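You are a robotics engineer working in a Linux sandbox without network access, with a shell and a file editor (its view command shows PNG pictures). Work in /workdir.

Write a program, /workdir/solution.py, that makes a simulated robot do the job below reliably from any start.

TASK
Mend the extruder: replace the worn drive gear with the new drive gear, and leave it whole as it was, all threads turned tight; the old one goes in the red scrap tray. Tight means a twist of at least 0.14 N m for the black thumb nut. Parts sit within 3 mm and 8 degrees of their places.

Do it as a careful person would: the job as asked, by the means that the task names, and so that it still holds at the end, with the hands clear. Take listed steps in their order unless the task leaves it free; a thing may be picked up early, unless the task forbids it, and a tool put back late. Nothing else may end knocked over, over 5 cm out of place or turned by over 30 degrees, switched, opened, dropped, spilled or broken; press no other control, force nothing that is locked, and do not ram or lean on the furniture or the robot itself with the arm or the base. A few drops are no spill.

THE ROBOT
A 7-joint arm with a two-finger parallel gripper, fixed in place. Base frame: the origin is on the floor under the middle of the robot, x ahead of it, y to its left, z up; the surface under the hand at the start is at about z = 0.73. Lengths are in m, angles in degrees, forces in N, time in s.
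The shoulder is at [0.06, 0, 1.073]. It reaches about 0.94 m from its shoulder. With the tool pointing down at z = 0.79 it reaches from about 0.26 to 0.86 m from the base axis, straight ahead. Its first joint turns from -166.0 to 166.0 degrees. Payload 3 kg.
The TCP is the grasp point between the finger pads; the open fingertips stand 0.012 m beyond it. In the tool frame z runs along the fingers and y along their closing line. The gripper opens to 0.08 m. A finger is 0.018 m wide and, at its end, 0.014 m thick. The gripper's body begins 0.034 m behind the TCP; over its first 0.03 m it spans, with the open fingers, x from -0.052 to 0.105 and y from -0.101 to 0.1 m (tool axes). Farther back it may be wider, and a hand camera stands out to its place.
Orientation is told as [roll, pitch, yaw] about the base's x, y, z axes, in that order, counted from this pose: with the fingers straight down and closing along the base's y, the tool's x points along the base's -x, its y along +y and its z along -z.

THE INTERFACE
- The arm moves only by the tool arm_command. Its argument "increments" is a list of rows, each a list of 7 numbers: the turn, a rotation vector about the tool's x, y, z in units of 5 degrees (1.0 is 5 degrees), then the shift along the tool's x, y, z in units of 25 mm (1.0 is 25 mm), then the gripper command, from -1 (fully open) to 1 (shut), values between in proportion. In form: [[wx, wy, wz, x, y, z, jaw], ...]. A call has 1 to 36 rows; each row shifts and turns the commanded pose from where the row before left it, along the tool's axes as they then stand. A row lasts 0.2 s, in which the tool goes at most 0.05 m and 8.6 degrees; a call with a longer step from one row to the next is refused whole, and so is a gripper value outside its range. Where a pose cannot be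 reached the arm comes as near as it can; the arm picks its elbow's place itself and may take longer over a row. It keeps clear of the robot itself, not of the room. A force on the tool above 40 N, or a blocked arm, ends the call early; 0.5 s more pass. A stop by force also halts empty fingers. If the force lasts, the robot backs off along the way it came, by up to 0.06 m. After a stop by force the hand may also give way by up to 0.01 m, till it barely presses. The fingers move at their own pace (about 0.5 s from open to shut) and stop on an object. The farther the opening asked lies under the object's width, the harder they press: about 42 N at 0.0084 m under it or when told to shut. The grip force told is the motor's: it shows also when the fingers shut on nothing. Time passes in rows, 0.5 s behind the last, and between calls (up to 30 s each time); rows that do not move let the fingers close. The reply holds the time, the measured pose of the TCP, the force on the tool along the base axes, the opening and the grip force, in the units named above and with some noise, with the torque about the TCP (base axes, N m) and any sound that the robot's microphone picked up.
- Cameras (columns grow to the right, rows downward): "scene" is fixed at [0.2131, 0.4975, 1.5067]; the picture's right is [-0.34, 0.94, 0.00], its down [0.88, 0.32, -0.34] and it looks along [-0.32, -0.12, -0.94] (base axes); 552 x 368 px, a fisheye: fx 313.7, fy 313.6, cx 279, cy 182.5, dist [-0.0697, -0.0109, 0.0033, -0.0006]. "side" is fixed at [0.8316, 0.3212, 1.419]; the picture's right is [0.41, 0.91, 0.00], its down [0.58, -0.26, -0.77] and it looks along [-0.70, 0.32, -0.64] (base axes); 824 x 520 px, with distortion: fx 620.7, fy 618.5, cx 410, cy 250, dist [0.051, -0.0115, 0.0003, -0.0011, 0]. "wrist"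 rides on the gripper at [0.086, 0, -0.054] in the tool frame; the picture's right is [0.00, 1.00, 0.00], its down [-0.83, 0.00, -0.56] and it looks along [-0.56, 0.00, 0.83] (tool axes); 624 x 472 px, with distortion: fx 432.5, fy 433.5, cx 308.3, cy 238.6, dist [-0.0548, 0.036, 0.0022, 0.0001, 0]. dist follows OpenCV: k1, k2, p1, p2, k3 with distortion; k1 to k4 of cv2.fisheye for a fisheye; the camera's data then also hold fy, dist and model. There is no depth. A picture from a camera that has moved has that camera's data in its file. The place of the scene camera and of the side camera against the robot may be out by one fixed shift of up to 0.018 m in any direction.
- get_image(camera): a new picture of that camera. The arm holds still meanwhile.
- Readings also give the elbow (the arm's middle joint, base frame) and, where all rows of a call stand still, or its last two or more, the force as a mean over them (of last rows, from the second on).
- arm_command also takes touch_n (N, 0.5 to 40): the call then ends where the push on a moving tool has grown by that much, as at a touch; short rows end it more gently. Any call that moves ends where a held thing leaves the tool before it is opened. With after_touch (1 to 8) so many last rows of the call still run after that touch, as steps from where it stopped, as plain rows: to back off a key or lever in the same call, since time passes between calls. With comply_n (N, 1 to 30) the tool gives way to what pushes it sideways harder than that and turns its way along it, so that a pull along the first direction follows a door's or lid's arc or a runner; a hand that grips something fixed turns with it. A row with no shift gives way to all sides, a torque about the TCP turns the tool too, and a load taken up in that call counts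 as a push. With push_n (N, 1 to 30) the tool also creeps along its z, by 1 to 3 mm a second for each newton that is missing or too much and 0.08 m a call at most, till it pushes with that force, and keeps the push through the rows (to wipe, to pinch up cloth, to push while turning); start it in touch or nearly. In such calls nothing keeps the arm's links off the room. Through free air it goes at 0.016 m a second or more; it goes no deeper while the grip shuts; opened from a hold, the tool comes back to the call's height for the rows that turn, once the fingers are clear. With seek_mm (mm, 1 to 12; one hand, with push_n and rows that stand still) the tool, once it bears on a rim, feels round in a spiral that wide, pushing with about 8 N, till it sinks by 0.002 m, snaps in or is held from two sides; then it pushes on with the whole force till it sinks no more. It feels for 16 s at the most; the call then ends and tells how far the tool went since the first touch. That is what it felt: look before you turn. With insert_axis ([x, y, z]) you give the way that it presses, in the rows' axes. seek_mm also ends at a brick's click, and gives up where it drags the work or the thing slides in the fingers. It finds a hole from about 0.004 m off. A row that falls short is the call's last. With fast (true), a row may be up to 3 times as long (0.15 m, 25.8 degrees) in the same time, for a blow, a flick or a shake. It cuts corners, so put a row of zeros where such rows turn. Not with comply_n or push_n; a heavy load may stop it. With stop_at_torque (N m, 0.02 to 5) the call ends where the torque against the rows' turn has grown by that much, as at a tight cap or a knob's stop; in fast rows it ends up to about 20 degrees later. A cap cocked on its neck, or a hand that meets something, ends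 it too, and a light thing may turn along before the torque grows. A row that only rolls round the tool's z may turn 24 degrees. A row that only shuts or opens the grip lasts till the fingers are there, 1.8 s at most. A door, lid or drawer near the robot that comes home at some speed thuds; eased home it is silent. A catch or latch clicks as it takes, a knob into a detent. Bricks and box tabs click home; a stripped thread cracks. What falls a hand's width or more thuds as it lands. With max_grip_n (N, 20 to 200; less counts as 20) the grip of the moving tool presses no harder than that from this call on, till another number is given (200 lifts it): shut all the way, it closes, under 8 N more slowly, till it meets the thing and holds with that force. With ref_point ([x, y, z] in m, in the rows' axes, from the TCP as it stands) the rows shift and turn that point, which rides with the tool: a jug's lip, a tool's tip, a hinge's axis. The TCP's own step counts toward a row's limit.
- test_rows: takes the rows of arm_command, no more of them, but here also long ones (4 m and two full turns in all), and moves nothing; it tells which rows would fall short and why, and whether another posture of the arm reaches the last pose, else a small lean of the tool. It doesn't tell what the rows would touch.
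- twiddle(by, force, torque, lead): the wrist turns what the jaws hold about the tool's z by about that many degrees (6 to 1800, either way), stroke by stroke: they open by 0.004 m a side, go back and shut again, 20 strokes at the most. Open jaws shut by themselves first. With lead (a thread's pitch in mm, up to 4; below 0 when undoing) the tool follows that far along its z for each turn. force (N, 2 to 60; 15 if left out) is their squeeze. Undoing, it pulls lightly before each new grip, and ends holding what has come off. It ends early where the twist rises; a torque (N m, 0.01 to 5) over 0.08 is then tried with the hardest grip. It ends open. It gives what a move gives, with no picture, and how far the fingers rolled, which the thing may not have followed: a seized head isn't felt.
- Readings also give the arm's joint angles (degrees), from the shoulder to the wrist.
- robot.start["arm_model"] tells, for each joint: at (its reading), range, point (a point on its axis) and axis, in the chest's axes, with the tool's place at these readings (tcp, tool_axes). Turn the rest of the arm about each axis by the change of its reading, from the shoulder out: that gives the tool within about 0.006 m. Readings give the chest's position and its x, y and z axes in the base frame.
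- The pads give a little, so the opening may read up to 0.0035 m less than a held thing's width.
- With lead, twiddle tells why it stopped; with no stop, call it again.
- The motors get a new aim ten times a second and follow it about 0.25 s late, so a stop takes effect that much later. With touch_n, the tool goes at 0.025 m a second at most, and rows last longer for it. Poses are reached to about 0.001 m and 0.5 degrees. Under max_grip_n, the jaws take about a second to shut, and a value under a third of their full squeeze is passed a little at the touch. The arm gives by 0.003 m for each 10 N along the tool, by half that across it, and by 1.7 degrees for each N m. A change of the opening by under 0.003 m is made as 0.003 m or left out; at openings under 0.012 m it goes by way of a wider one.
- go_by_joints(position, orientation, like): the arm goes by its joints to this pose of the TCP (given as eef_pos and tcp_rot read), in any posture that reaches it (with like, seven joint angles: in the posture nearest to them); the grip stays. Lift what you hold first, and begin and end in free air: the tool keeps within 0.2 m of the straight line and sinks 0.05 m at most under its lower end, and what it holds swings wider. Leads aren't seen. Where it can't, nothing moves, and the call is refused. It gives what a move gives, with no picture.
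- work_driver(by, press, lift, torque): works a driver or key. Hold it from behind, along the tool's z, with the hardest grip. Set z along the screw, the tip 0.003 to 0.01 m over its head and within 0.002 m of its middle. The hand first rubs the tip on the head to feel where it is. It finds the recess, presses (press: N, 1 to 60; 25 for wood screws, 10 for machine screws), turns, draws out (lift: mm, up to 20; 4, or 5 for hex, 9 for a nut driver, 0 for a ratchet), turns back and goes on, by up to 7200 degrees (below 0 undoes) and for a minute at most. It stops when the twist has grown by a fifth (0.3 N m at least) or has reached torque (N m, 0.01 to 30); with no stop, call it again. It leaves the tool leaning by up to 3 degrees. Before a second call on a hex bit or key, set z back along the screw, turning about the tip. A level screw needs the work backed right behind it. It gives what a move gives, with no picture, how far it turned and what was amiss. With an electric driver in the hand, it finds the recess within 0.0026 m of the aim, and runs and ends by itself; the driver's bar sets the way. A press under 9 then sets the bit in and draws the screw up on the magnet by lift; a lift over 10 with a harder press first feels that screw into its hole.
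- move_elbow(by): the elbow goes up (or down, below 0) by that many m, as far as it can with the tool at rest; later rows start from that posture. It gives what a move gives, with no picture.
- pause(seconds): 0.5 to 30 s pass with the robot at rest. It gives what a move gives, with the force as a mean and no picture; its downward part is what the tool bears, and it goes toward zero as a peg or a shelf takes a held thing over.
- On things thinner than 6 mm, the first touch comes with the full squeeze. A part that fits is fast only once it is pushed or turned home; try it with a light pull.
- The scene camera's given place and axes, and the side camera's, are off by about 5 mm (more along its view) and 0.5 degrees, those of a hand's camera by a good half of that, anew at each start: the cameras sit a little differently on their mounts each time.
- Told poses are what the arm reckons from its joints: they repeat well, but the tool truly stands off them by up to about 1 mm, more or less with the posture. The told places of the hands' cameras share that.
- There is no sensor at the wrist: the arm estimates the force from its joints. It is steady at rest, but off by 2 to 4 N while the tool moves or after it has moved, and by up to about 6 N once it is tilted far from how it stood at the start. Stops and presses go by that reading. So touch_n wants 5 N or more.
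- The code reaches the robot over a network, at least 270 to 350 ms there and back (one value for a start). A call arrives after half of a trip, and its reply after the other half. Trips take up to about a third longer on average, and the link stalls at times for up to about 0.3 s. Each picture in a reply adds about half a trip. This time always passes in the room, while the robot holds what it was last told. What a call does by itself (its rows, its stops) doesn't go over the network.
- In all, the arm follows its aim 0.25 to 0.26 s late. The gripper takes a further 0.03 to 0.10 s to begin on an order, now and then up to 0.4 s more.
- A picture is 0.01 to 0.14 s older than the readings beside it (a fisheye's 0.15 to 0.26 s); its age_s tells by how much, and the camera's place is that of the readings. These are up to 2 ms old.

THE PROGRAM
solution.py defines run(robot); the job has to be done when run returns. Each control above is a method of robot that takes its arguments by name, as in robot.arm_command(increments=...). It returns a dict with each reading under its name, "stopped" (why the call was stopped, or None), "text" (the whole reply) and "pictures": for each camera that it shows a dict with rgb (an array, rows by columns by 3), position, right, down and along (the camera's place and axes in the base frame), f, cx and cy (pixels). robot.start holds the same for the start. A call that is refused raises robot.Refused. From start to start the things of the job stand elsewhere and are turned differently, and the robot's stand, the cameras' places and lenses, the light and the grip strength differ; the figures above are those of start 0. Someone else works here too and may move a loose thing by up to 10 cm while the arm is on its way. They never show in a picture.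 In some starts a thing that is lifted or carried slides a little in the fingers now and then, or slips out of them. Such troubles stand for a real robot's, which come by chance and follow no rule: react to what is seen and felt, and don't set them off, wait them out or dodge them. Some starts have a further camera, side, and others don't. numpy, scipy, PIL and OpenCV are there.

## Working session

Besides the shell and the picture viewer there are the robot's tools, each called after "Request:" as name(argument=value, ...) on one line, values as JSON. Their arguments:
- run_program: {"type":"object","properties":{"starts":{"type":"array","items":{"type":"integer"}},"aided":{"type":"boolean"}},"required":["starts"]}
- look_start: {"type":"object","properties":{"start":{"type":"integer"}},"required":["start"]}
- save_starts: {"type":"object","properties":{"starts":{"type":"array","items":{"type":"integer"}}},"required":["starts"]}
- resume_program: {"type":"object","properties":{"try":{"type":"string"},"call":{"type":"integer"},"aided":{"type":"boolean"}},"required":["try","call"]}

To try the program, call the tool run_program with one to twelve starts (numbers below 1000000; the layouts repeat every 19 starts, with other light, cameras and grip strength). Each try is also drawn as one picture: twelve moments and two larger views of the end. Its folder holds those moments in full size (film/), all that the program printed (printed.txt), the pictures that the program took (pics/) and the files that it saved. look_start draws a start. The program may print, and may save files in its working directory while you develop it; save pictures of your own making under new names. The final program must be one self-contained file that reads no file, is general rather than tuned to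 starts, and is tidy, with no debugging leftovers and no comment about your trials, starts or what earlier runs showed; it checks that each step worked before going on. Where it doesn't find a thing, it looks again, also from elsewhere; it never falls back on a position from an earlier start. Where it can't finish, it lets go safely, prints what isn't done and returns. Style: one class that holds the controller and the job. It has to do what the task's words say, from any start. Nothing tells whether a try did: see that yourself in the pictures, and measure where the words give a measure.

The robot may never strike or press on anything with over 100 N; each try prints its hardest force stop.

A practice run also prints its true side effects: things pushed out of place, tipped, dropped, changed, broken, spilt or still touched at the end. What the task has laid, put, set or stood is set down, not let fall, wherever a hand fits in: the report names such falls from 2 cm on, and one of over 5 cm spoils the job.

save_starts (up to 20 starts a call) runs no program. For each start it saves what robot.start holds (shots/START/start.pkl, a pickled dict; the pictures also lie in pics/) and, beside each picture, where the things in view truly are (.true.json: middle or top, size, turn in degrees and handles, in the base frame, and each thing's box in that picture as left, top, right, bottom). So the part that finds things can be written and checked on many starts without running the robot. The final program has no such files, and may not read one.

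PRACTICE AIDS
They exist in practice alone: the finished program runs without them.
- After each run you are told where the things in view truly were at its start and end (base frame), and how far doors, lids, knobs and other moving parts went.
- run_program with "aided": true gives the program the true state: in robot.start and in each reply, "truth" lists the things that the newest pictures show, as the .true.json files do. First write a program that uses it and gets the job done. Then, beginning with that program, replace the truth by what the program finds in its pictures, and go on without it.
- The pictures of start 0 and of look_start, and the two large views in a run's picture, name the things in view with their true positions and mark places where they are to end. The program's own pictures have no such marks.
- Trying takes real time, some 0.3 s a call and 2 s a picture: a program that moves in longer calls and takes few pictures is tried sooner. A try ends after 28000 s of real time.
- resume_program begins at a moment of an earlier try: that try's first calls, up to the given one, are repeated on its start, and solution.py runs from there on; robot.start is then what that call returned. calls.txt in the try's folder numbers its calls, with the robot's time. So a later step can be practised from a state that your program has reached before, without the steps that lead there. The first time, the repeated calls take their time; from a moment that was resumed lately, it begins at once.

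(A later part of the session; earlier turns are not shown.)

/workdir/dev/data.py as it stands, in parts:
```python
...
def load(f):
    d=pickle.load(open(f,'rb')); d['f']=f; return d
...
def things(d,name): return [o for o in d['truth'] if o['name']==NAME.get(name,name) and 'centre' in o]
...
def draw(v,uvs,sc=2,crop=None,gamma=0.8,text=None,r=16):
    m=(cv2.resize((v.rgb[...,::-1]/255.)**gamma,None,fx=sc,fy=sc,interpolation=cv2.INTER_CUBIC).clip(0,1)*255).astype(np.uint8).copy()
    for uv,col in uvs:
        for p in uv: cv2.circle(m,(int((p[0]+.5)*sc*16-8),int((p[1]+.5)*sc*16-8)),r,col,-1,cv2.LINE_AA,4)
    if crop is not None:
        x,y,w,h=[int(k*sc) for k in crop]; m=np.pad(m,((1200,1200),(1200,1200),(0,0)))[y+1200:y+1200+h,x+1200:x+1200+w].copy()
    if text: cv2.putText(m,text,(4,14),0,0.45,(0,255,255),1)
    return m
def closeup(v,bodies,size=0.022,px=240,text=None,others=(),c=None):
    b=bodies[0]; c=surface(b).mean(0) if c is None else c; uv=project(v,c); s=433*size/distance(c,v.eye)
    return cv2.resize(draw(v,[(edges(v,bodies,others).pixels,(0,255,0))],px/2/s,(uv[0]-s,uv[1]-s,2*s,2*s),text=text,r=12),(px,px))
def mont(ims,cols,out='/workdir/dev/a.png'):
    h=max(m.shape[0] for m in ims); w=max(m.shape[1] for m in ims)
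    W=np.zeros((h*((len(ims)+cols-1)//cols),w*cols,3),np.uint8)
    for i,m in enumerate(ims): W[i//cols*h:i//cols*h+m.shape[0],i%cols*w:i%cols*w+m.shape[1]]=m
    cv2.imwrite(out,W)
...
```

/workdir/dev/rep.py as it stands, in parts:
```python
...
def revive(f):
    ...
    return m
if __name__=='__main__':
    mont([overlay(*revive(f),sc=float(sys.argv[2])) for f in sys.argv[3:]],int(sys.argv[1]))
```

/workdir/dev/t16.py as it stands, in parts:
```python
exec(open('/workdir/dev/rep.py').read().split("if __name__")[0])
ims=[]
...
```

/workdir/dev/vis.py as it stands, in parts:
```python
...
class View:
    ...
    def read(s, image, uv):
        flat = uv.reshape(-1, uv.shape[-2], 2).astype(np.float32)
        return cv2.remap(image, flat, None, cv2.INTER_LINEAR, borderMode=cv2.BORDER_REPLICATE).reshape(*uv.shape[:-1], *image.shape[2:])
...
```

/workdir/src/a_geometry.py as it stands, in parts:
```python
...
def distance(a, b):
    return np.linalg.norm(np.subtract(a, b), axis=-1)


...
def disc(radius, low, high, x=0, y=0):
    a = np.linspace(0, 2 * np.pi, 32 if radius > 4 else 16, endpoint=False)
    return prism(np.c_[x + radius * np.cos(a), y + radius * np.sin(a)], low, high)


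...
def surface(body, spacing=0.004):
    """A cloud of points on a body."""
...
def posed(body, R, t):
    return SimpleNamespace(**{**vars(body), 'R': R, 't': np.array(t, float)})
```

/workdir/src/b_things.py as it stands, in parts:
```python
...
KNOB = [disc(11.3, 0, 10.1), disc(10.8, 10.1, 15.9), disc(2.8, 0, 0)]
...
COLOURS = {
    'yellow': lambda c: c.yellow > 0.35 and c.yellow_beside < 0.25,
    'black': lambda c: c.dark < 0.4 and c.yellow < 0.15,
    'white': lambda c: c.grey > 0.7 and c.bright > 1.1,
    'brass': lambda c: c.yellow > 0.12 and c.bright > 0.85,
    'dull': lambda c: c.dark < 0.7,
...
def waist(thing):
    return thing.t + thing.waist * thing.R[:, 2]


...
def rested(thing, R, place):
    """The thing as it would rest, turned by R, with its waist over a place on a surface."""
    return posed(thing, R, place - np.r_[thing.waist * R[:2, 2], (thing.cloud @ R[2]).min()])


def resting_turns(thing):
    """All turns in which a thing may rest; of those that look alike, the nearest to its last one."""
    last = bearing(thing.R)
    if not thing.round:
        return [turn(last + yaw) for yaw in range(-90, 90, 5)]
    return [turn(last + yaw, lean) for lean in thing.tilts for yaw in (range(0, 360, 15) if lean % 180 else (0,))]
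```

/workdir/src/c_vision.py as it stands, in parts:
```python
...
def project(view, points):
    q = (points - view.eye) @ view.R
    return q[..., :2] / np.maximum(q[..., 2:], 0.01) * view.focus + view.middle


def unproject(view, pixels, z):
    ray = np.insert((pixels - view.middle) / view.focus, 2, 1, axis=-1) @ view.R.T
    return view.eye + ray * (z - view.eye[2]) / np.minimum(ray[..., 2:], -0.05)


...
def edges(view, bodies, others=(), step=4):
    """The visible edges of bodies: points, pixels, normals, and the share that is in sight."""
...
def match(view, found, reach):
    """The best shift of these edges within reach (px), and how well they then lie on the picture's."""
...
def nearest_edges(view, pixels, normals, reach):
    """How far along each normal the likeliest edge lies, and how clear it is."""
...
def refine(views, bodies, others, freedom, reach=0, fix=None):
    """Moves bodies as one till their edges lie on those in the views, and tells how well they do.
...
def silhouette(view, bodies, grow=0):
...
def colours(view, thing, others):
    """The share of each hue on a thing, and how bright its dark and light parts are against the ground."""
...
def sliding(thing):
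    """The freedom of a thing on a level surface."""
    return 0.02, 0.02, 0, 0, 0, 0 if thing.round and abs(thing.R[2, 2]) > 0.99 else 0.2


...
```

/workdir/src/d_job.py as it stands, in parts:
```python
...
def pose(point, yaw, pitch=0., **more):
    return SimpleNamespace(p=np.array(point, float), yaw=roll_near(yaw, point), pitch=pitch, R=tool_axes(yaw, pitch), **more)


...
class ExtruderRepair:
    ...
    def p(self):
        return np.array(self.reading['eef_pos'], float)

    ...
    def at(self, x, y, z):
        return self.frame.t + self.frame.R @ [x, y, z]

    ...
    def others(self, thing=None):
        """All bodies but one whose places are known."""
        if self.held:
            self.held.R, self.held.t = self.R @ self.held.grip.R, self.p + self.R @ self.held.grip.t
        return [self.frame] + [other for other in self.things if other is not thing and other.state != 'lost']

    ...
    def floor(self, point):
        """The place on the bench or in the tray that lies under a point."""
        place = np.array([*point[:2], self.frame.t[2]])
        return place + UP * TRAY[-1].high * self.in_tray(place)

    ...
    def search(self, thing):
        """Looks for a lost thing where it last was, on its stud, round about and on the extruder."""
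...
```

View /workdir/dev/a.png

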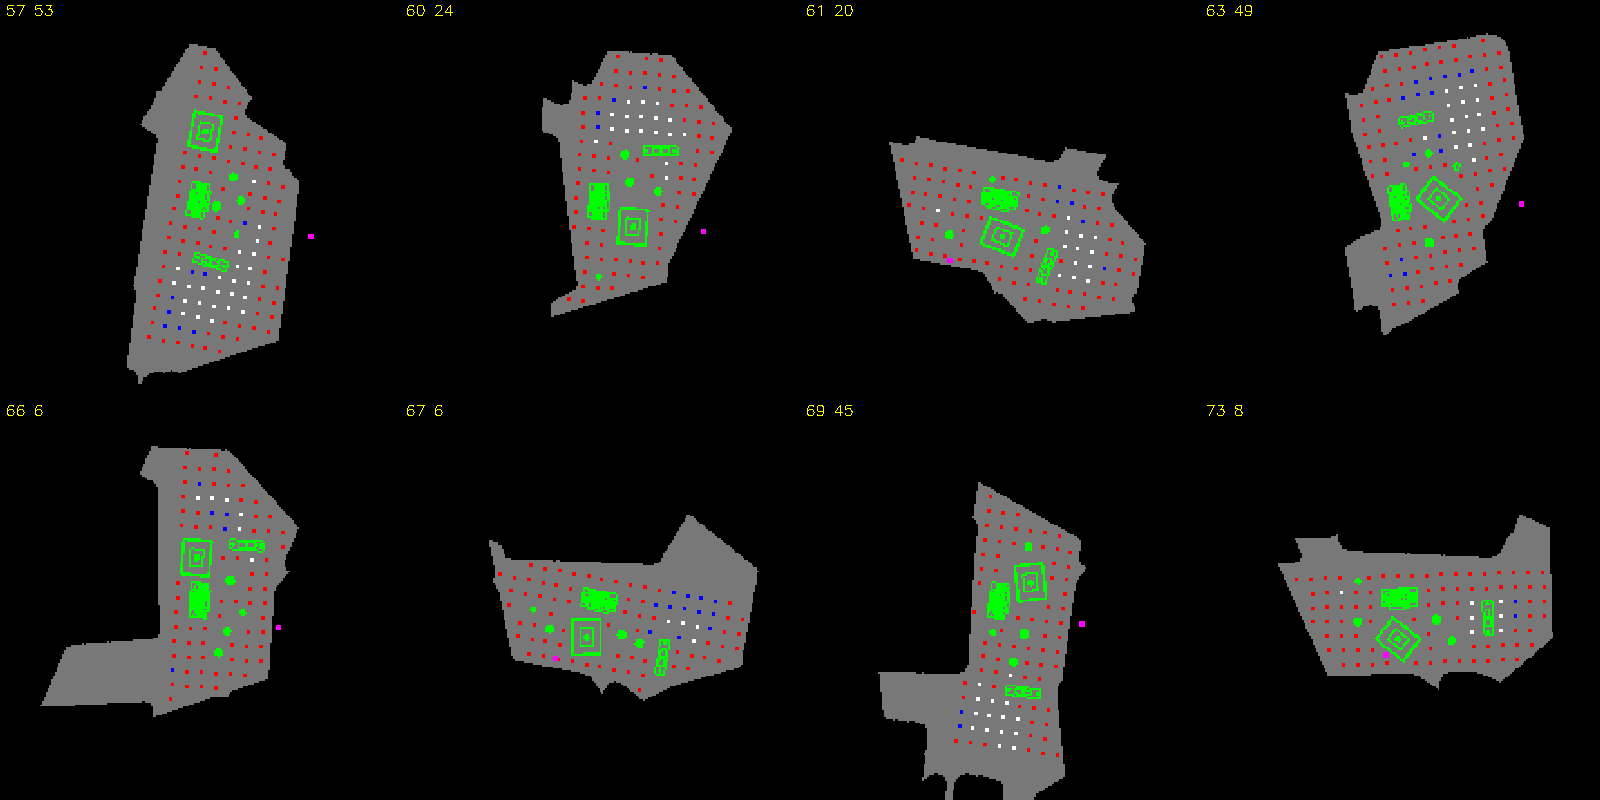

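```bash
cd /workdir && export OMP_NUM_THREADS=1 && python - <<'E'
import cv2,numpy as np,glob
ims=[]
for s in (9,10,12,16,4,0):
    m=cv2.imread(glob.glob(f'shots/{s}/pics/*scene.png')[0]); cv2.putText(m,str(s),(5,20),0,0.7,(0,255,255),2); ims.append(cv2.resize(m,(552,368)))
cv2.imwrite('dev/a.png',np.vstack([np.hstack(ims[:3]),np.hstack(ims[3:])]))
E
```

```text
(no output)
```

View /workdir/dev/a.png

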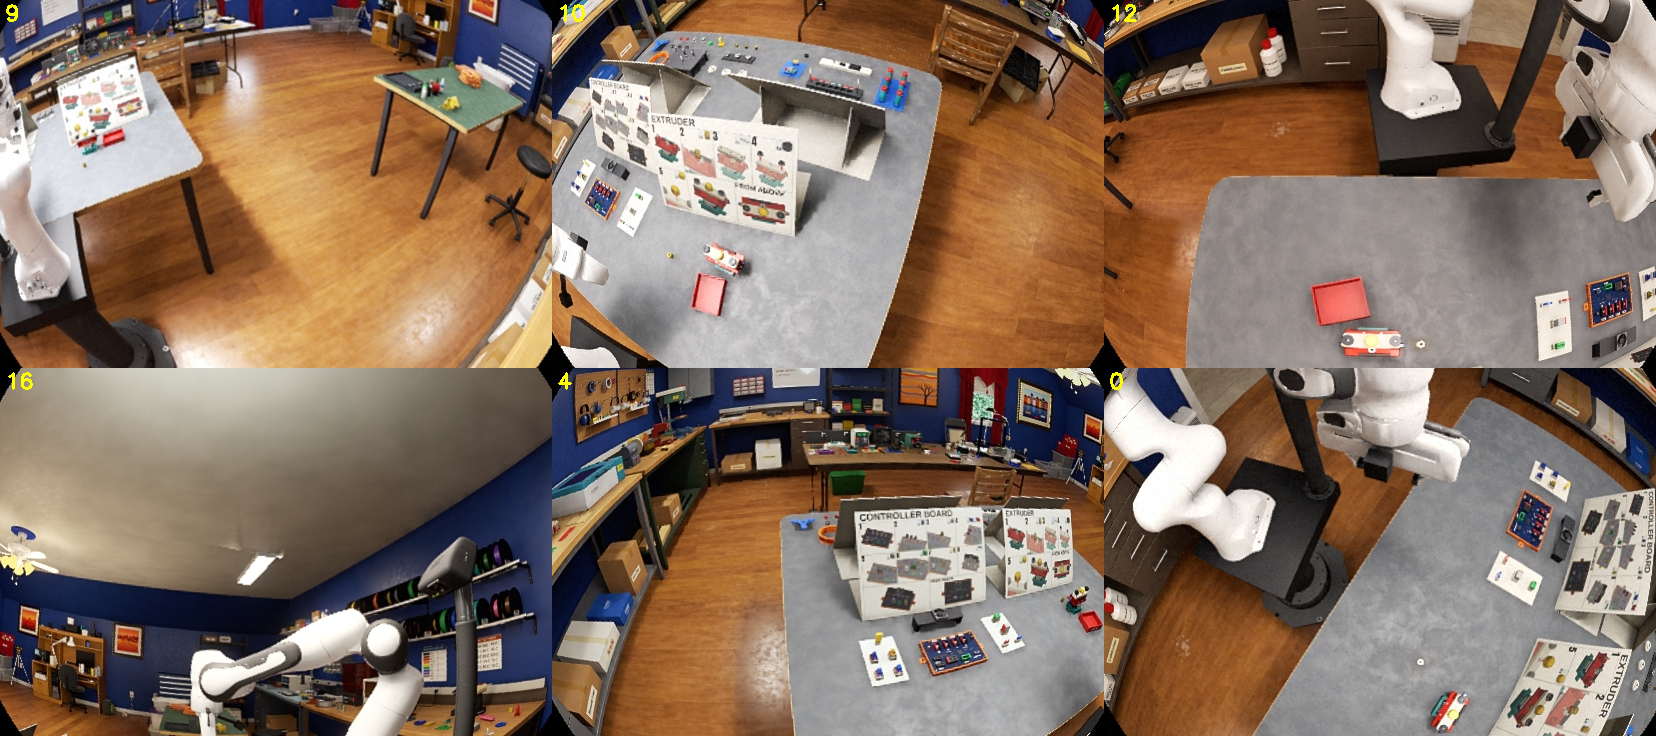

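```bash
cd /workdir && export OMP_NUM_THREADS=1 && cat > dev/t17.py <<'E'
exec(open('/workdir/dev/rep.py').read().split("if __name__")[0])
import re,collections
groups=collections.OrderedDict()
for f in sorted(glob.glob('/workdir/runs/029_*/v*pose*.pkl')):
    m=re.search(r'start(\d+)/v\d+_.*pose(\d+)-(\w+)\.pkl',f); groups.setdefault((m[3],int(m[2]),m[1]),[]).append(f)
def get(f,name):
    j,v,d=revive(f); th=[t for t in j.things if t.name.replace(' ','_')==name][0]; return j,v,d,th
if __name__=='__main__':
    ims=[]
    for (name,t,s),fs in sorted(groups.items()):
        if t and sys.argv[1] in name:
            for f in fs:
                j,v,d,th=get(f,name); c=waist(th); uv=project(v,c); k=433*0.02/distance(c,v.eye)
                ims.append(cv2.resize(draw(v,[(edges(v,[th],j.others(th)).pixels,(0,255,0))],65/k,(uv[0]-k,uv[1]-k,2*k,2*k),text='%s %d'%(s,t),r=8,gamma=0.55),(130,130)))
    mont(ims,12)
E
python dev/t17.py _
```

```text
(no output)
```

View /workdir/dev/a.png

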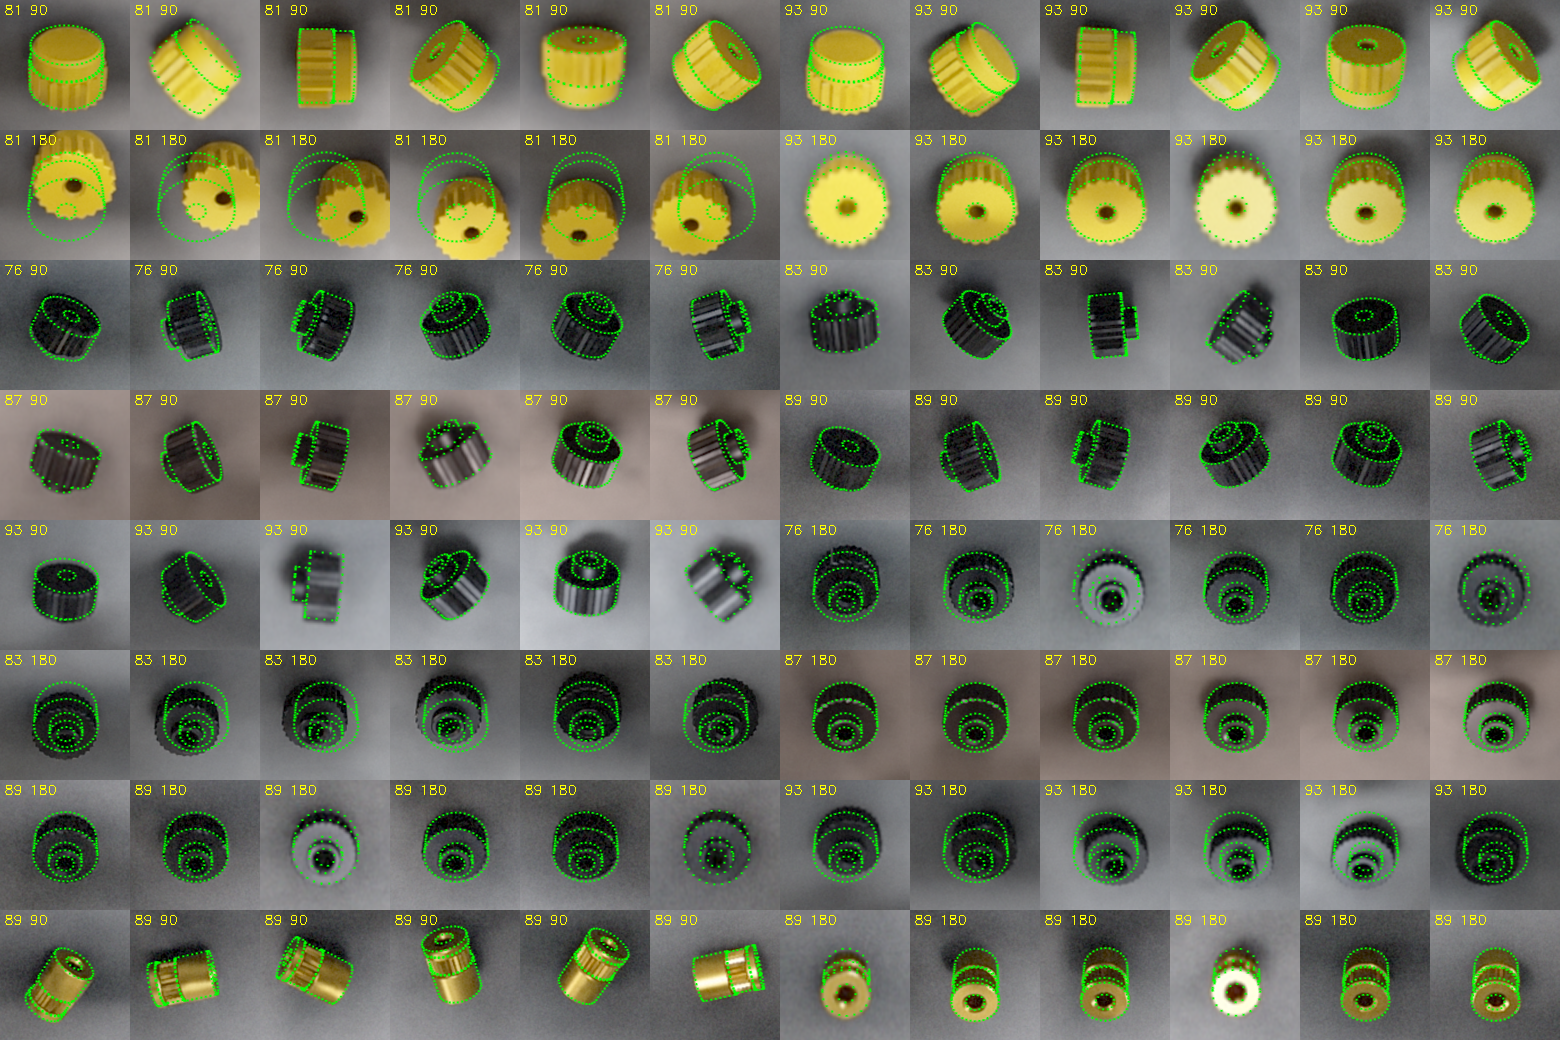

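```bash
cd /workdir && export OMP_NUM_THREADS=1 && cat > dev/t18.py <<'E'
exec(open('/workdir/dev/t17.py').read().split("if __name__=='__main__':\n    ims")[0])
ims=[]
K2=[disc(11.8,0,10),disc(10.6,10,17),disc(2.8,0,0)]
for key,k in ((('feed_knob',90,'81'),2),(('feed_knob',90,'93'),2),(('feed_knob',90,'93'),0),(('feed_knob',0,'93'),0)):
    j,v,d,th=get(groups[key][k],key[0])
    for sh in (KNOB,K2):
        t=posed(th,th.R,th.t); t.shape=sh; t.cloud=surface(posed(t,np.eye(3),np.zeros(3))); t=rested(t,t.R,j.floor(waist(t)))
        sc=refine([v],[t],[],sliding(t),5); ims.append(closeup(v,[t],0.017,380,text='%.2f'%sc))
mont(ims,4)
E
python dev/t18.py
```

```text
(no output)
```

View /workdir/dev/a.png

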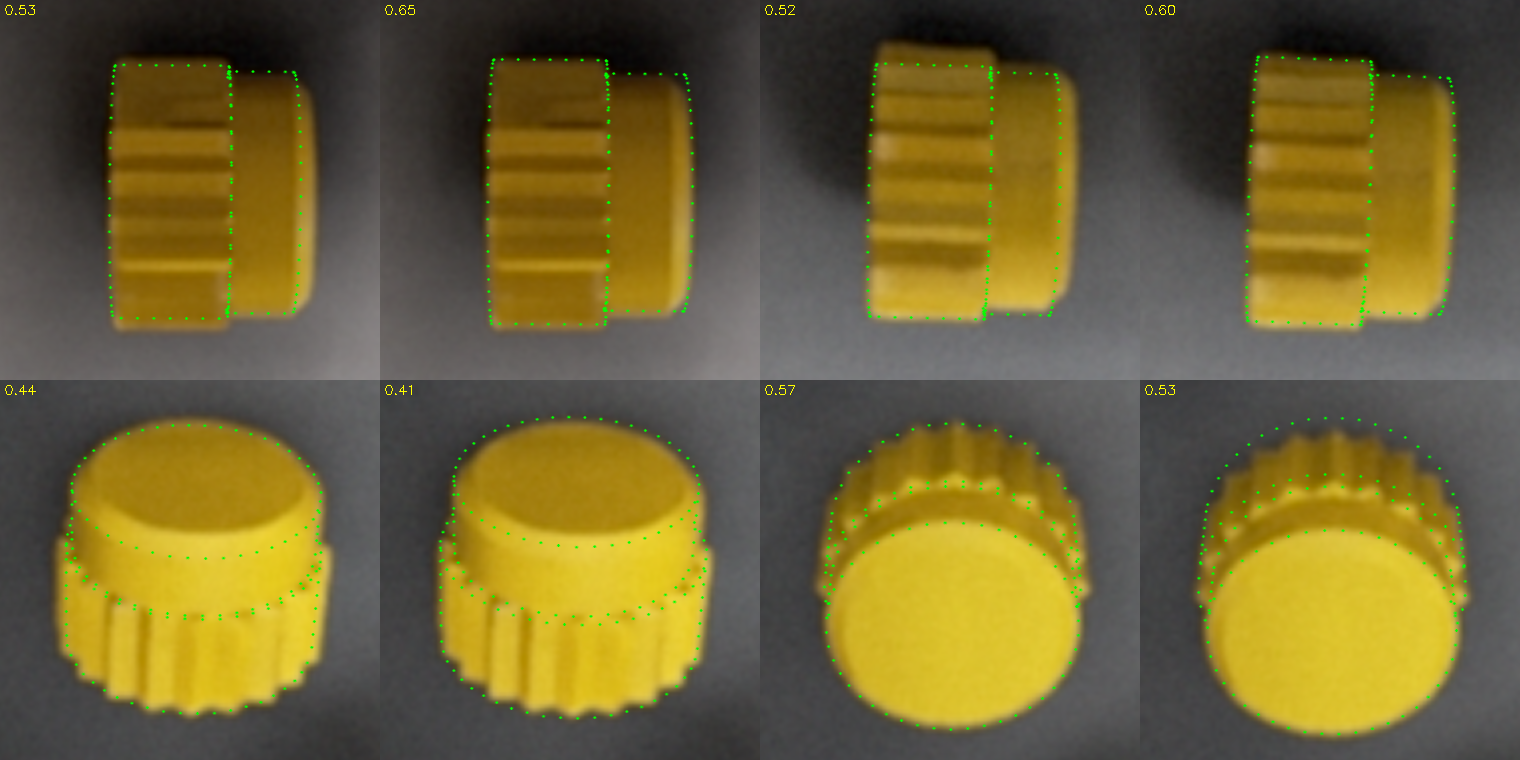

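```bash
cd /workdir && export OMP_NUM_THREADS=1 && cat > dev/t19.py <<'E'
exec(open('/workdir/dev/t17.py').read().split("if __name__=='__main__':\n    ims")[0])
def cands(views, thing, others, place, reach):
    view=views[0]; guesses = []
    for R in resting_turns(thing):
        guess = rested(thing, R, place)
        found = edges(view, [guess], others)
        if found.share > 0.4:
            shift, score = match(view, found, reach)
            middle = waist(guess)
            guess.t += unproject(view, project(view, middle) + shift, middle[2]) - middle
            guesses.append((score, guess))
    out,tried=[],[]
    for _, guess in sorted(guesses, key=lambda pair: -pair[0]):
        axis=guess.R[:,2]
        if all(axis@a<0.9 for a in tried) and sum(abs(axis[2]-a[2])<0.01 for a in tried)<4:
            tried.append(axis)
            sc=refine(views,[guess],others,sliding(guess),3 if len(views)==1 else 8)
            col=[colours(v,guess,others) for v in views]
            out.append((sc,guess,any(c and COLOURS[thing.colour](c) for c in col)))
    return out
for (name,t,s),fs in sorted(groups.items()):
    if len(fs)<6: continue
    L=[get(f,name) for f in fs]; j,v,d,th=L[0]; views=[l[1] for l in L]; others=j.others(th)
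    row=[]
    for sel in [(k,) for k in range(6)]+[(k,(k+2)%6 if k<4 else k-2) for k in range(6)]:
        c=cands([views[k] for k in sel],th,others,j.floor(waist(th)),45)
        good=[x for x in c if x[1].R[:,2]@th.R[:,2]>0.93]; bad=[x for x in c if x[1].R[:,2]@th.R[:,2]<=0.93]
        g=max(good,key=lambda x:x[0]) if good else (0,None,True); b=max(x[0] for x in bad)
        row.append('%2.0f%+3.0f%s'%(100*g[0],100*(g[0]-b),' ' if g[2] else 'c'))
    print('%-6s %3d %s'%(name[:6],t,s),' '.join(row[:6]),'|',' '.join(row[6:]),flush=True)
E
time python dev/t19.py
```

```text
feed_k   0 76 64+22  64 +1  65+19  63+14  66 +5  65+14  | 61+20  62+21  63+23  61+21  63+17  62+21 
feed_k   0 81 59+18  63+19  55 +9  63+19  56+12  62+17  | 55+20  63+21  55+17  62+21  55+17  62+21 
feed_k   0 83 63+17  64+24  64+20  64+19  64+21  63+18  | 60+20  60+23  62+25  60+17  62+24  60+18 
feed_k   0 87 55+13  59+16  54+12  63+21  62+13  66+22  | 55+13  59+18  54+15  62+23  54+16  62+23 
feed_k   0 89 60+16  62 -3  64+20  64+20  60 -1  61+16  | 61+21  64+12  58+15  61+19  58+15  61+18 
feed_k   0 93 57+13  60 -4  54+14  62+16  53 -7  61+14  | 53+11  56 +6  54 +6  62+18  53 +5  62+18 
feed_k  90 81 52 +8  51 +7  54 +4  56+15  62+15  57+13  | 51+14  46 +6  53 +7  55+14  53 +7  55+14 
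feed_k  90 93 47 +6  51+11  52 -3  54+14  60+20  55+15  | 44+12  42+10  43 +4  52+13  43+14  53+13 
feed_k 180 81 51+11  59+18  55+18  61+21  54+17  55+17  | 52+14  52+16  51+15  49+17  51+15  49+17 
feed_k 180 93 65+18  52+18  56+20  69 +6  62+21  61+23  | 54+20  50+10  47+16  56+20  47+15  55+20 
first_   0 76 80+14  75+20  70+11  68 +3  69+11  73+18  | 73+27  73+24  62+18  71+26  62+17  70+22 
first_   0 83 67+10  68+10  71+14  73+16  64+10  73+16  | 69+30  70+28  60+23  72+26  60+19  72+26 
first_   0 87 71+15  77+25  71+19  76+19  79+27  80+34  | 71+27  76+37  73+32  75+31  73+31  75+36 
first_   0 89 78+12  70+12  73+10  70+11  68 +9  69+13  | 70+27  70+16  69+19  69+31  69+19  69+18 
first_   0 93 78+22  70+15  75+18  72+21  72+28  70 +8  | 67+22  66+25  67+27  70+27  67+32  70+26 
first_  90 76 61+15  65+21  59 +3  56 -7  57 -9  57 +3  | 58+10  58+25  58 -3  54 -4  58 -2  54 -3 
first_  90 83 62 +2  52 -2  67+14  67+17  65 +6  65+13  | 63+10  54 +3  64+23  64+17  64+14  64+18 
first_  90 87 64+10  66+19  60+10  71 +5  59 -6  59 +4  | 58+13  67+18  59 +2  61 +5  59 +2  61 +5 
first_  90 89 69+12  65+17  50 +5  57 -5  53-12  59 +3  | 57+10  59 +8  49 -2  58 +0  50 -2  58 +0 
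first_  90 93 67 +6  61 +9  60+14  51 -2  60-12  59 +6  | 56+13  49 +5  53 +9  48 +1  53 -5  48 +7 
first_ 180 76 57 -7  67 +3  64 -4  68 +4  57 -6  73 -2  | 57 +8  61+23  59+17  68+16  59+12  68+18 
first_ 180 83 58 -9  67 +1  65 +1  65 +4  59 -5  61 -6  | 60+23  65+35  58+19  63+22  58+22  63+23 
first_ 180 87 64 -4  64 -5  60 -7  66 -2  67 +4  70 +4  | 60+22  62+24  62+27  65+24  62+23  65+24 
first_ 180 89 59 -7  60 -6  65 +3  68 +2  59 -9  70 -3  | 61 +9  64+22  61+15  67+16  61 +9  67+16 
first_ 180 93 62 -6  54 -9  67 +1  61 -4  64 -2  58 -7  | 62+19  56+15  62+23  58+13  62+23  58+22 
new_ge   0 76 34-27  40-22  40-25  36-29  33-28  42-16  | 33-26  28-32  29-32  29-32  28-33  28-32 
new_ge   0 83 37 -3  68+12  21 -5c 70+10  73+12  64+10  | 63 +9  62+11  18 -7  66+12  66+14  66+12 
new_ge   0 89 65+12  67 -4  64 +6  67+11  72 +0  62 +8  | 60 +7  65 +7  63 +5  61+11  63 +5  61+11 
new_ge   0 93  9 -3c  9 -8c 11 -4c 11 -5c  9 -4c  9 -2c |  6 -2c  8 -3c  9 -1c  8 -1c  6 -4c  8 -1c
new_ge  90 89 60+16  59+23  60+16  60+14  58+14  63+22  | 60+17  58+25  56+16  59+19  56+17  59+19 
new_ge 180 89 76 -1  64 +6  62 +4  76 -0  59 +4  62 +6  | 64 +1  68 +3  59 +6  65 +3  59 +6  65 +4 
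real	1m34.337s
user	1m32.561s
sys	0m0.501s
```

```bash
cd /workdir && export OMP_NUM_THREADS=1 && cat > dev/t20.py <<'E'
exec(open('/workdir/dev/t19.py').read().split("for (name,t,s),fs in sorted(groups")[0])
res={}
for (name,t,s),fs in sorted(groups.items()):
    if len(fs)<6 or (name[:3],t)==('new',0) and s in('76','93'): continue
    L=[get(f,name) for f in fs]; j,v,d,th=L[0]; views=[l[1] for l in L]; others=j.others(th)
    for sel in [(0,2),(1,3),(2,4),(3,5),(2,0),(4,2),(0,4),(1,5)]:
        vs=[views[k] for k in sel]; c=cands(vs,th,others,j.floor(waist(th)),45); out=[]
        for sc,g,_ in c:
            pts=[]
            for v in vs:
                e=edges(v,[g],others,step=2)
                if len(e.points)<5: continue
                o,w=nearest_edges(v,e.pixels,e.normals,2); m=w*np.exp(-0.5*(o/1.2)**2)
                sil=silhouette(v,[g],-2); inner=sil[tuple(np.round(e.pixels).astype(int).T[::-1])]
                pts.append(np.c_[m,inner,np.abs(o),w])
            out.append((g.R[:,2]@th.R[:,2]>0.93,sc,np.vstack(pts),g.R[2,2]))
        res[name,t,s,sel]=out
pickle.dump(res,open('/workdir/dev/hyp.pkl','wb'))
E
time python dev/t20.py && cat > dev/t21.py <<'E'
import pickle,numpy as np,collections
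res=pickle.load(open('/workdir/dev/hyp.pkl','rb'))
def ev(f,label):
    M=collections.defaultdict(list)
    for (name,t,s,sel),out in res.items():
        g=max([f(sc,p) for ok,sc,p,z in out if ok],default=-9); b=max(f(sc,p) for ok,sc,p,z in out if not ok)
        if max(sc for ok,sc,p,z in out)>0.4: M[name[:3],t].append((g-b)/abs(g))
    print('%-14s'%label,' '.join('%s%d:%d/%d %+3.0f %+3.0f'%(k[0],k[1],sum(np.array(v)<0),len(v),100*min(v),100*np.median(v)) for k,v in sorted(M.items())))
ev(lambda sc,p:sc,'mean')
for c in (0,0.15,0.3,0.4): ev(lambda sc,p:(p[:,0]-c).sum(),'sum %.2f'%c)
for ci,co in ((0.1,0.4),(0.2,0.4),(0.2,0.5),(0.3,0.5)): ev(lambda sc,p:(p[:,0]-np.where(p[:,1],ci,co)).sum(),'sum %.1f %.1f'%(ci,co))
ev(lambda sc,p:p[p[:,1]==0,0].mean(),'outer')
E
python dev/t21.py
```

```text
mean           fee0:0/48  +7 +30 fee90:0/15  +9 +22 fee180:0/16 +20 +31 fir0:0/40 +23 +37 fir90:7/40  -9 +15 fir180:1/40  -6 +30 new0:0/14  +7 +13 new90:0/8 +26 +29 new180:0/8  +2  +5
sum 0.00       fee0:0/48 +13 +35 fee90:0/15  +6 +24 fee180:0/16 +11 +27 fir0:0/40  +8 +24 fir90:1/40  -2 +18 fir180:0/40 +26 +52 new0:3/14  -3  +3 new90:0/8 +26 +31 new180:0/8 +11 +15
sum 0.15       fee0:0/48 +16 +45 fee90:0/15 +11 +34 fee180:0/16 +19 +41 fir0:0/40 +23 +40 fir90:1/40  -2 +23 fir180:0/40 +28 +59 new0:1/14  -1  +7 new90:0/8 +36 +41 new180:0/8 +12 +16
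sum 0.30       fee0:0/48 +21 +66 fee90:0/15 +25 +58 fee180:0/16 +40 +74 fir0:0/40 +45 +63 fir90:1/40  -3 +34 fir180:0/40 +24 +72 new0:0/14  +3 +17 new90:0/8 +56 +62 new180:0/8 +13 +19
sum 0.40       fee0:0/48 +31 +95 fee90:0/15 +48 +119 fee180:0/16 +89 +141 fir0:0/40 +61 +89 fir90:4/40 -11 +50 fir180:1/40 -86 +91 new0:0/14  +8 +31 new90:0/8 +86 +100 new180:0/8 +15 +23
sum 0.1 0.4    fee0:0/48 +27 +66 fee90:0/15 +23 +57 fee180:0/16 +33 +67 fir0:0/40 +34 +61 fir90:1/40  -4 +33 fir180:0/40 +59 +79 new0:1/14  -6 +13 new90:0/8 +50 +57 new180:0/8 +19 +24
sum 0.2 0.4    fee0:0/48 +28 +73 fee90:0/15 +34 +67 fee180:0/16 +44 +82 fir0:0/40 +50 +69 fir90:1/40  -4 +37 fir180:0/40 +57 +82 new0:1/14  -3 +17 new90:0/8 +58 +66 new180:0/8 +18 +24
sum 0.2 0.5    fee0:0/48 +38 +92 fee90:0/15 +57 +106 fee180:0/16 +74 +123 fir0:0/40 +64 +91 fir90:1/40  -5 +48 fir180:0/40 +72 +99 new0:1/14  -5 +23 new90:0/8 +73 +84 new180:0/8 +22 +29
sum 0.3 0.5    fee0:0/48 +43 +110 fee90:0/15 +74 +193 fee180:0/16 +123 +180 fir0:0/40 +76 +105 fir90:2/40  -6 +65 fir180:0/40 +74 +107 new0:0/14  +1 +31 new90:0/8 +92 +109 new180:0/8 +21 +29
outer          fee0:1/48 -16 +20 fee90:1/15  -3 +17 fee180:0/16  +8 +23 fir0:0/40 +10 +24 fir90:2/40  -9 +17 fir180:0/40  +8 +36 new0:6/14  -7  +0 new90:0/8  +3  +9 new180:2/8  -1  +4
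real	1m34.227s
user	1m28.418s
sys	0m0.628s
```

```bash
cd /workdir && export OMP_NUM_THREADS=1 && cat > dev/t22.py <<'E'
exec(open('/workdir/dev/t19.py').read().split("for (name,t,s),fs in sorted(groups")[0])
shapes=dict(old=KNOB,a=[disc(11.7,0,10),disc(10.6,10,16.3),disc(2.8,0,0)],b=[disc(11.5,0,10),disc(10.6,10,16.2),disc(2.8,0,0)],c=[disc(11.7,0,10),disc(10.5,10,16),disc(9.4,16,17),disc(2.8,0,0)],d=[disc(11.7,0,10),disc(10.4,10,16.7),disc(2.8,0,0)])
for (name,t,s),fs in sorted(groups.items()):
    if len(fs)<6 or name[:4]!='feed': continue
    L=[get(f,name) for f in fs]; j,v,d,th=L[0]; views=[l[1] for l in L]; others=j.others(th); row=[]
    for k,sh in shapes.items():
        g=posed(th,th.R,th.t); g.shape=sh; g.cloud=surface(posed(g,np.eye(3),np.zeros(3))); g=rested(g,g.R,j.floor(waist(g)))
        refine(views,[g],others,sliding(g),50); sc=[refine([views[a],views[b]],[posed(g,g.R,g.t)],others,sliding(g),8) for a,b in ((0,2),(1,3),(2,4),(3,5))]
        row.append('%s %.2f %.2f e%.1f'%(k,min(sc),np.mean(sc),1000*distance(waist(g)[:2],waist(th)[:2])))
    print(t,s,' | '.join(row))
for (name,t,s),fs in sorted(groups.items()):
    if len(fs)<6 or s not in ('81','89','93') or (name[:3],t,s)==('new',0,'93'): continue
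    L=[get(f,name) for f in fs]; j,v,d,th=L[0]; views=[l[1] for l in L]; others=j.others(th); row=[]
    for o in (j.knob,j.nuts[0],j.worn,j.new):
        r=[]
        for sel in ((0,2),(1,3)):
            c=cands([views[k] for k in sel],o,[b for b in others if b is not o],j.floor(waist(th)),45); b=max(c,key=lambda x:x[0]); r.append('%2.0f%s'%(100*b[0],' ' if b[2] else 'c'))
        row.append(o.name[:4]+' '+' '.join(r))
    print('%-6s %3d %s'%(name[:6],t,s),' | '.join(row),flush=True)
E
python dev/t22.py
```

```text
0 76 old 0.61 0.62 e0.9 | a 0.57 0.61 e0.8 | b 0.58 0.61 e0.8 | c 0.56 0.60 e1.0 | d 0.52 0.56 e0.8
0 81 old 0.55 0.59 e0.7 | a 0.54 0.58 e0.7 | b 0.53 0.57 e0.7 | c 0.50 0.52 e0.8 | d 0.49 0.52 e0.7
0 83 old 0.59 0.60 e0.9 | a 0.57 0.58 e0.8 | b 0.57 0.58 e0.9 | c 0.57 0.58 e0.8 | d 0.51 0.53 e0.9
0 87 old 0.54 0.57 e0.5 | a 0.54 0.56 e0.6 | b 0.53 0.56 e0.6 | c 0.53 0.56 e0.5 | d 0.49 0.51 e0.6
0 89 old 0.59 0.61 e0.4 | a 0.58 0.60 e0.4 | b 0.57 0.60 e0.4 | c 0.55 0.58 e0.4 | d 0.52 0.55 e0.4
0 93 old 0.53 0.56 e0.4 | a 0.54 0.55 e0.4 | b 0.51 0.54 e0.3 | c 0.44 0.50 e0.3 | d 0.48 0.51 e0.4
90 81 old 0.45 0.51 e0.6 | a 0.50 0.54 e0.6 | b 0.48 0.52 e0.5 | c 0.48 0.54 e0.7 | d 0.50 0.54 e0.8
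90 93 old 0.39 0.44 e0.7 | a 0.47 0.51 e1.0 | b 0.45 0.48 e0.8 | c 0.48 0.51 e0.9 | d 0.45 0.51 e0.9
180 81 old 0.49 0.51 e9.2 | a 0.51 0.53 e9.2 | b 0.53 0.55 e9.2 | c 0.53 0.56 e9.2 | d 0.52 0.54 e9.2
180 93 old 0.47 0.52 e0.7 | a 0.52 0.58 e0.4 | b 0.51 0.57 e0.5 | c 0.59 0.63 e0.3 | d 0.56 0.61 e0.3
feed_k   0 81 feed 55  63  | firs 37c 34c | worn 24c 27c | new  24  27 
feed_k   0 89 feed 61  64  | firs 35c 46c | worn 27c 30c | new  27  30 
feed_k   0 93 feed 53  56  | firs 35c 42c | worn 25c 24  | new  25  24 
feed_k  90 81 feed 51  46  | firs 28c 37c | worn 26  30c | new  26  30 
feed_k  90 93 feed 44  42  | firs 32c 31c | worn 28  29c | new  28  29 
feed_k 180 81 feed 52  52  | firs 31c 31c | worn 27  26c | new  27  26 
feed_k 180 93 feed 54  50  | firs 29c 33c | worn 31c 32  | new  31  32 
first_   0 89 feed 36c 37c | firs 70  70  | worn 33  36  | new  33c 36c
first_   0 93 feed 29c 32c | firs 67  66  | worn 28  31  | new  28c 31c
first_  90 89 feed 33c 30c | firs 57  59  | worn 36  36  | new  36c 36c
first_  90 93 feed 27c 31c | firs 56  49  | worn 36  30  | new  36c 30c
first_ 180 89 feed 33c 32c | firs 61  64  | worn 40  34  | new  40c 34c
first_ 180 93 feed 26c 25c | firs 62  56  | worn 30  30  | new  30c 30c
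new_ge   0 89 feed 30  24c | firs 43c 38c | worn 61  64  | new  60  65 
new_ge  90 89 feed 33  30  | firs 36c 37c | worn 60  58  | new  60  58 
new_ge 180 89 feed 33  30  | firs 39c 39c | worn 65  67  | new  64  68 
```

```bash
cd /workdir && export OMP_NUM_THREADS=1 && cat > dev/t23.py <<'E'
exec(open('/workdir/dev/rep.py').read().split("if __name__")[0])
import random
random.seed(1)
out=[]; ims={'worn':[],'new':[]}
for run in sorted(glob.glob('/workdir/runs/02[2-9]_*')):
    fs=sorted(glob.glob(run+'/v*.pkl')); random.shuffle(fs); n={'worn':0,'new':0}
    for f in fs[:45]:
        d=load(f)
        if not d.get('truth') or d['state']['origin'] is None: continue
        todo=[k for k in n if d['state'][k].state=='loose' and n[k]<7 and things(d,k) and distance(things(d,k)[0]['centre'],surface(d['state'][k]).mean(0))<0.004]
        if not todo: continue
        j,v,d=revive(f)
        for k in todo:
            th=getattr(j,k); o=j.others(th)
            if edges(v,[th],o).share<0.7: continue
            sc=refine([v],[th],o,sliding(th),8); c=colours(v,th,o)
            if c and sc>0.4: n[k]+=1; out.append((k,run[-6:],distance(v.eye,th.t),c.yellow,c.bright,c.dark,c.grey)); ims[k].append((c.yellow,c.bright,closeup(v,[th],0.014,90,text='%.2f %.1f'%(c.yellow,c.bright))))
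for k in ims:
    a=np.array([o[2:] for o in out if o[0]==k]); print(k,len(a)); print(np.percentile(a,[0,2,10,50,90,98,100],axis=0).round(2).T); print('brass',((a[:,1]>0.12)&(a[:,2]>0.85)).mean())
w=sorted(ims['worn'],key=lambda x:-min(x[0]/0.12,x[1]/0.85))[:28]; n=sorted(ims['new'],key=lambda x:min(x[0]/0.12,x[1]/0.85))[:28]
mont([x[2] for x in w+n],14)
E
python dev/t23.py
```

```text
worn 56
[[0.14 0.14 0.15 0.24 0.32 0.38 0.4 ]
 [0.   0.   0.   0.   0.01 0.05 0.07]
 [0.3  0.31 0.34 0.43 0.6  0.69 0.83]
 [0.05 0.06 0.06 0.09 0.16 0.2  0.25]
 [0.06 0.06 0.13 0.21 0.31 0.34 0.34]]
brass 0.0
new 71
[[0.12 0.12 0.14 0.15 0.29 0.32 0.32]
 [0.28 0.39 0.55 0.82 0.92 0.95 0.96]
 [0.94 1.   1.26 2.06 3.27 4.23 4.5 ]
 [0.24 0.25 0.3  0.43 0.77 1.04 1.4 ]
 [0.01 0.01 0.03 0.06 0.19 0.44 0.54]]
brass 1.0
```

View /workdir/dev/a.png

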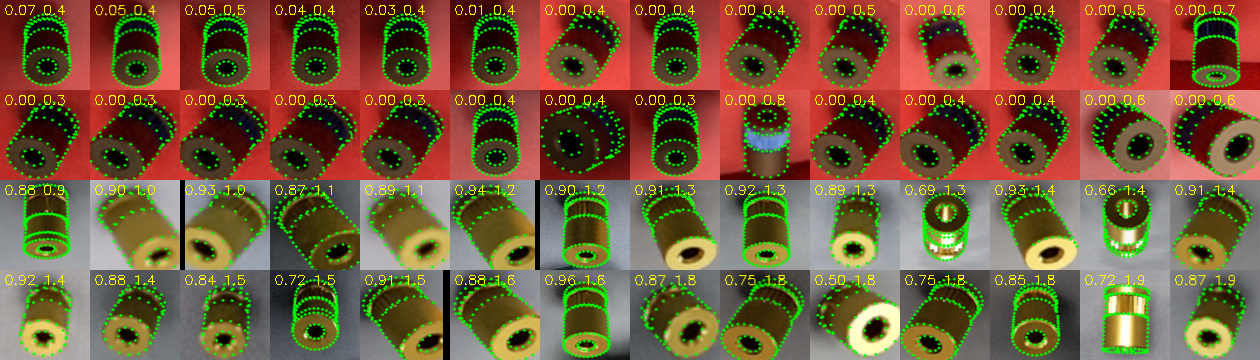

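```bash
cd /workdir && export OMP_NUM_THREADS=1 && grep -n -B1 'found .* nut' runs/028_start73/log.txt | cut -c1-170 | tail -24; grep -n '~' runs/028_start63/log.txt runs/028_start69/log.txt runs/029_start93/log.txt runs/029_start76/log.txt | grep -i 'force\|block' | cut -c1-260
```

```text
155- 474.2 #271    picture 28
156: 474.2 #271    found first thumb nut loose [0.538, -0.0113, 0.7363] tilt 0 yaw -7 | true err [1.0, -1.3, -0.7] tilt 0 yaw 118.0
--
186- 535.9 #304    picture 36
187: 535.9 #304    found first thumb nut loose [0.5993, -0.1688, 0.7378] tilt 40 yaw 146 | true err [113.3, 103.2, 0.8] tilt 0 yaw 152.0
--
224- 612.8 #343    picture 47
225: 612.8 #343    found first thumb nut loose [0.4878, -0.2682, 0.7378] tilt 40 yaw 14 | true err [1.8, 3.8, 0.8] tilt 0 yaw 152.0
--
236- 651.3 #356    picture 52
237: 651.3 #356    found first thumb nut loose [0.5982, -0.1705, 0.7378] tilt 40 yaw -91 | true err [112.2, 101.5, 0.8] tilt 0 yaw 152.0
--
243- 661.6 #362    picture 54
244: 661.6 #362    found first thumb nut loose [0.5952, -0.0899, 0.7378] tilt 40 yaw 104 | true err [109.2, 182.1, 0.8] tilt 0 yaw 152.0
--
277- 716.3 #390    picture 64
278: 716.3 #390    found first thumb nut loose [0.5995, -0.1661, 0.7378] tilt 40 yaw -177 | true err [113.5, 105.9, 0.8] tilt 0 yaw 152.0
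runs/028_start63/log.txt:72: 223.1 #126       ~ [] stopped in row 7: the force on the tool passed its limit at 49 N (the readings are from after the stop); the commanded pose is now the measured one [0.1194, 0.732, 0.8168] F [-1.7, -2.9, 3.5] w 0.0295
runs/028_start63/log.txt:73: 225.6 #127       ~ [] stopped in row 6: the force on the tool passed its limit at 47 N (the readings are from after the stop); the commanded pose is now the measured one [0.1186, 0.7226, 0.8166] F [0.1, -5.4, 4.0] w 0.0302
runs/028_start63/log.txt:234: 675.6 #380       ~ [] stopped in row 4: the force on the tool passed its limit at 52 N (the readings are from after the stop); the commanded pose is now the measured one [0.0381, 0.7174, 0.816] F [-0.4, -2.9, 1.7] w 0.0292
runs/028_start63/log.txt:235: 677.1 #381       ~ [] stopped in row 6: the force on the tool passed its limit at 46 N (the readings are from after the stop); the commanded pose is now the measured one [0.0413, 0.7102, 0.8162] F [-1.4, -5.0, 5.2] w 0.0319
runs/029_start93/log.txt:124: 492.9 #299    ~ [] stopped in row 2: the force on the tool passed its limit at 48 N (the readings are from after the stop); the commanded pose is now the measured one [0.2546, 0.7461, 0.8123] F [0.0, -1.0, 0.4] w 0.0272
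```

```bash
cd /workdir && export OMP_NUM_THREADS=1 && sed -n '60,78p;228,238p' runs/028_start63/log.txt | cut -c1-200; sed -n 112,128p runs/029_start93/log.txt | cut -c1-200; grep -i 'force on the tool' runs/028_start69/calls.txt | cut -c1-200 | head; python - <<'E'
exec(open('/workdir/dev/rep.py').read().split("if __name__")[0])
ims=[]
for n in (36,37,52,54,55,64):
    j,v,d=revive(glob.glob('runs/028_start73/v%03d*'%n)[0]); c=j.at(38 /1000*(1 if n not in(54,55) else -1),0,0.005)
    ims.append(closeup(v,[j.frame],0.04,380,text=str(n),c=c))
mont(ims,3)
E
```

```text
 192.2 #108  > park
 199.2 #111   picture 10
 199.2 #111   > put pose([0.2111, 0.6585, 0.7441] y100 p0 room 0.0225) 0
 201.0 #112    > touch_down 0.7411
 203.8 #113    < touch_down 0.7437 
 207.1 #116    picture 11
 207.1 #116    track first thumb nut loose [0.2114, 0.658, 0.7369] tilt 0 yaw 88 | true err [-0.6, 0.0, -0.1] tilt 0 yaw -147.0
 207.1 #116 > remove second thumb nut
 207.1 #116  > take_off second thumb nut
 213.6 #119   > grasp second thumb nut pose([0.1142, 0.7435, 0.8196] y16 p0)
 217.8 #122   < grasp True second thumb nut held [0.1141, 0.7435, 0.8129] tilt 0 yaw 10 | true err [-1.9, -0.5, -0.1] tilt 0 yaw 9.0
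 217.8 #122   > unscrew second thumb nut
 223.1 #126       ~ [] stopped in row 7: the force on the tool passed its limit at 49 N (the readings are from after the stop); the commanded pose is now the measured one [0.1194, 0.732, 0.8168] F [-1
 225.6 #127       ~ [] stopped in row 6: the force on the tool passed its limit at 47 N (the readings are from after the stop); the commanded pose is now the measured one [0.1186, 0.7226, 0.8166] F [0
 232.0 #130    LOST FROM JAWS second thumb nut 0.0 unscrew
 232.0 #130   < unscrew False 
 232.0 #130  < take_off False 
 232.0 #130  > search second thumb nut
 232.0 #130   > check_stud second thumb nut
 585.1 #334  > mount
 593.0 #339   > touch_down 0.8227
 596.2 #340   < touch_down 0.8248 
 596.2 #340   > screw first thumb nut
 599.0 #341    > comes_free
 602.0 #343    < comes_free False 
 675.6 #380       ~ [] stopped in row 4: the force on the tool passed its limit at 52 N (the readings are from after the stop); the commanded pose is now the measured one [0.0381, 0.7174, 0.816] F [-0
 677.1 #381       ~ [] stopped in row 6: the force on the tool passed its limit at 46 N (the readings are from after the stop); the commanded pose is now the measured one [0.0413, 0.7102, 0.8162] F [-
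 683.3 #384    LOST FROM JAWS first thumb nut 0.0 screw
 683.3 #384   < screw False 
 683.3 #384  < mount False 
 447.6 #270 < pick_up True 
 454.4 #273 > put pose([0.549, 0.4213, 0.7472] y151 p0) 0
 455.6 #274  > touch_down 0.7442
 458.2 #275  < touch_down 0.7471 
 461.5 #278  picture 51
 461.5 #278  track new gear loose [0.5492, 0.4217, 0.7391] tilt 0 yaw 51 | true err [312.2, -334.3, 0.1] tilt 0 yaw 105.0
 471.3 #284 picture 52
 474.2 #286 picture 53
 477.0 #288 picture 54
 479.8 #290 picture 55
 482.7 #292 picture 56
 485.5 #294 picture 57
 492.9 #299    ~ [] stopped in row 2: the force on the tool passed its limit at 48 N (the readings are from after the stop); the commanded pose is now the measured one [0.2546, 0.7461, 0.8123] F [0.0,
```

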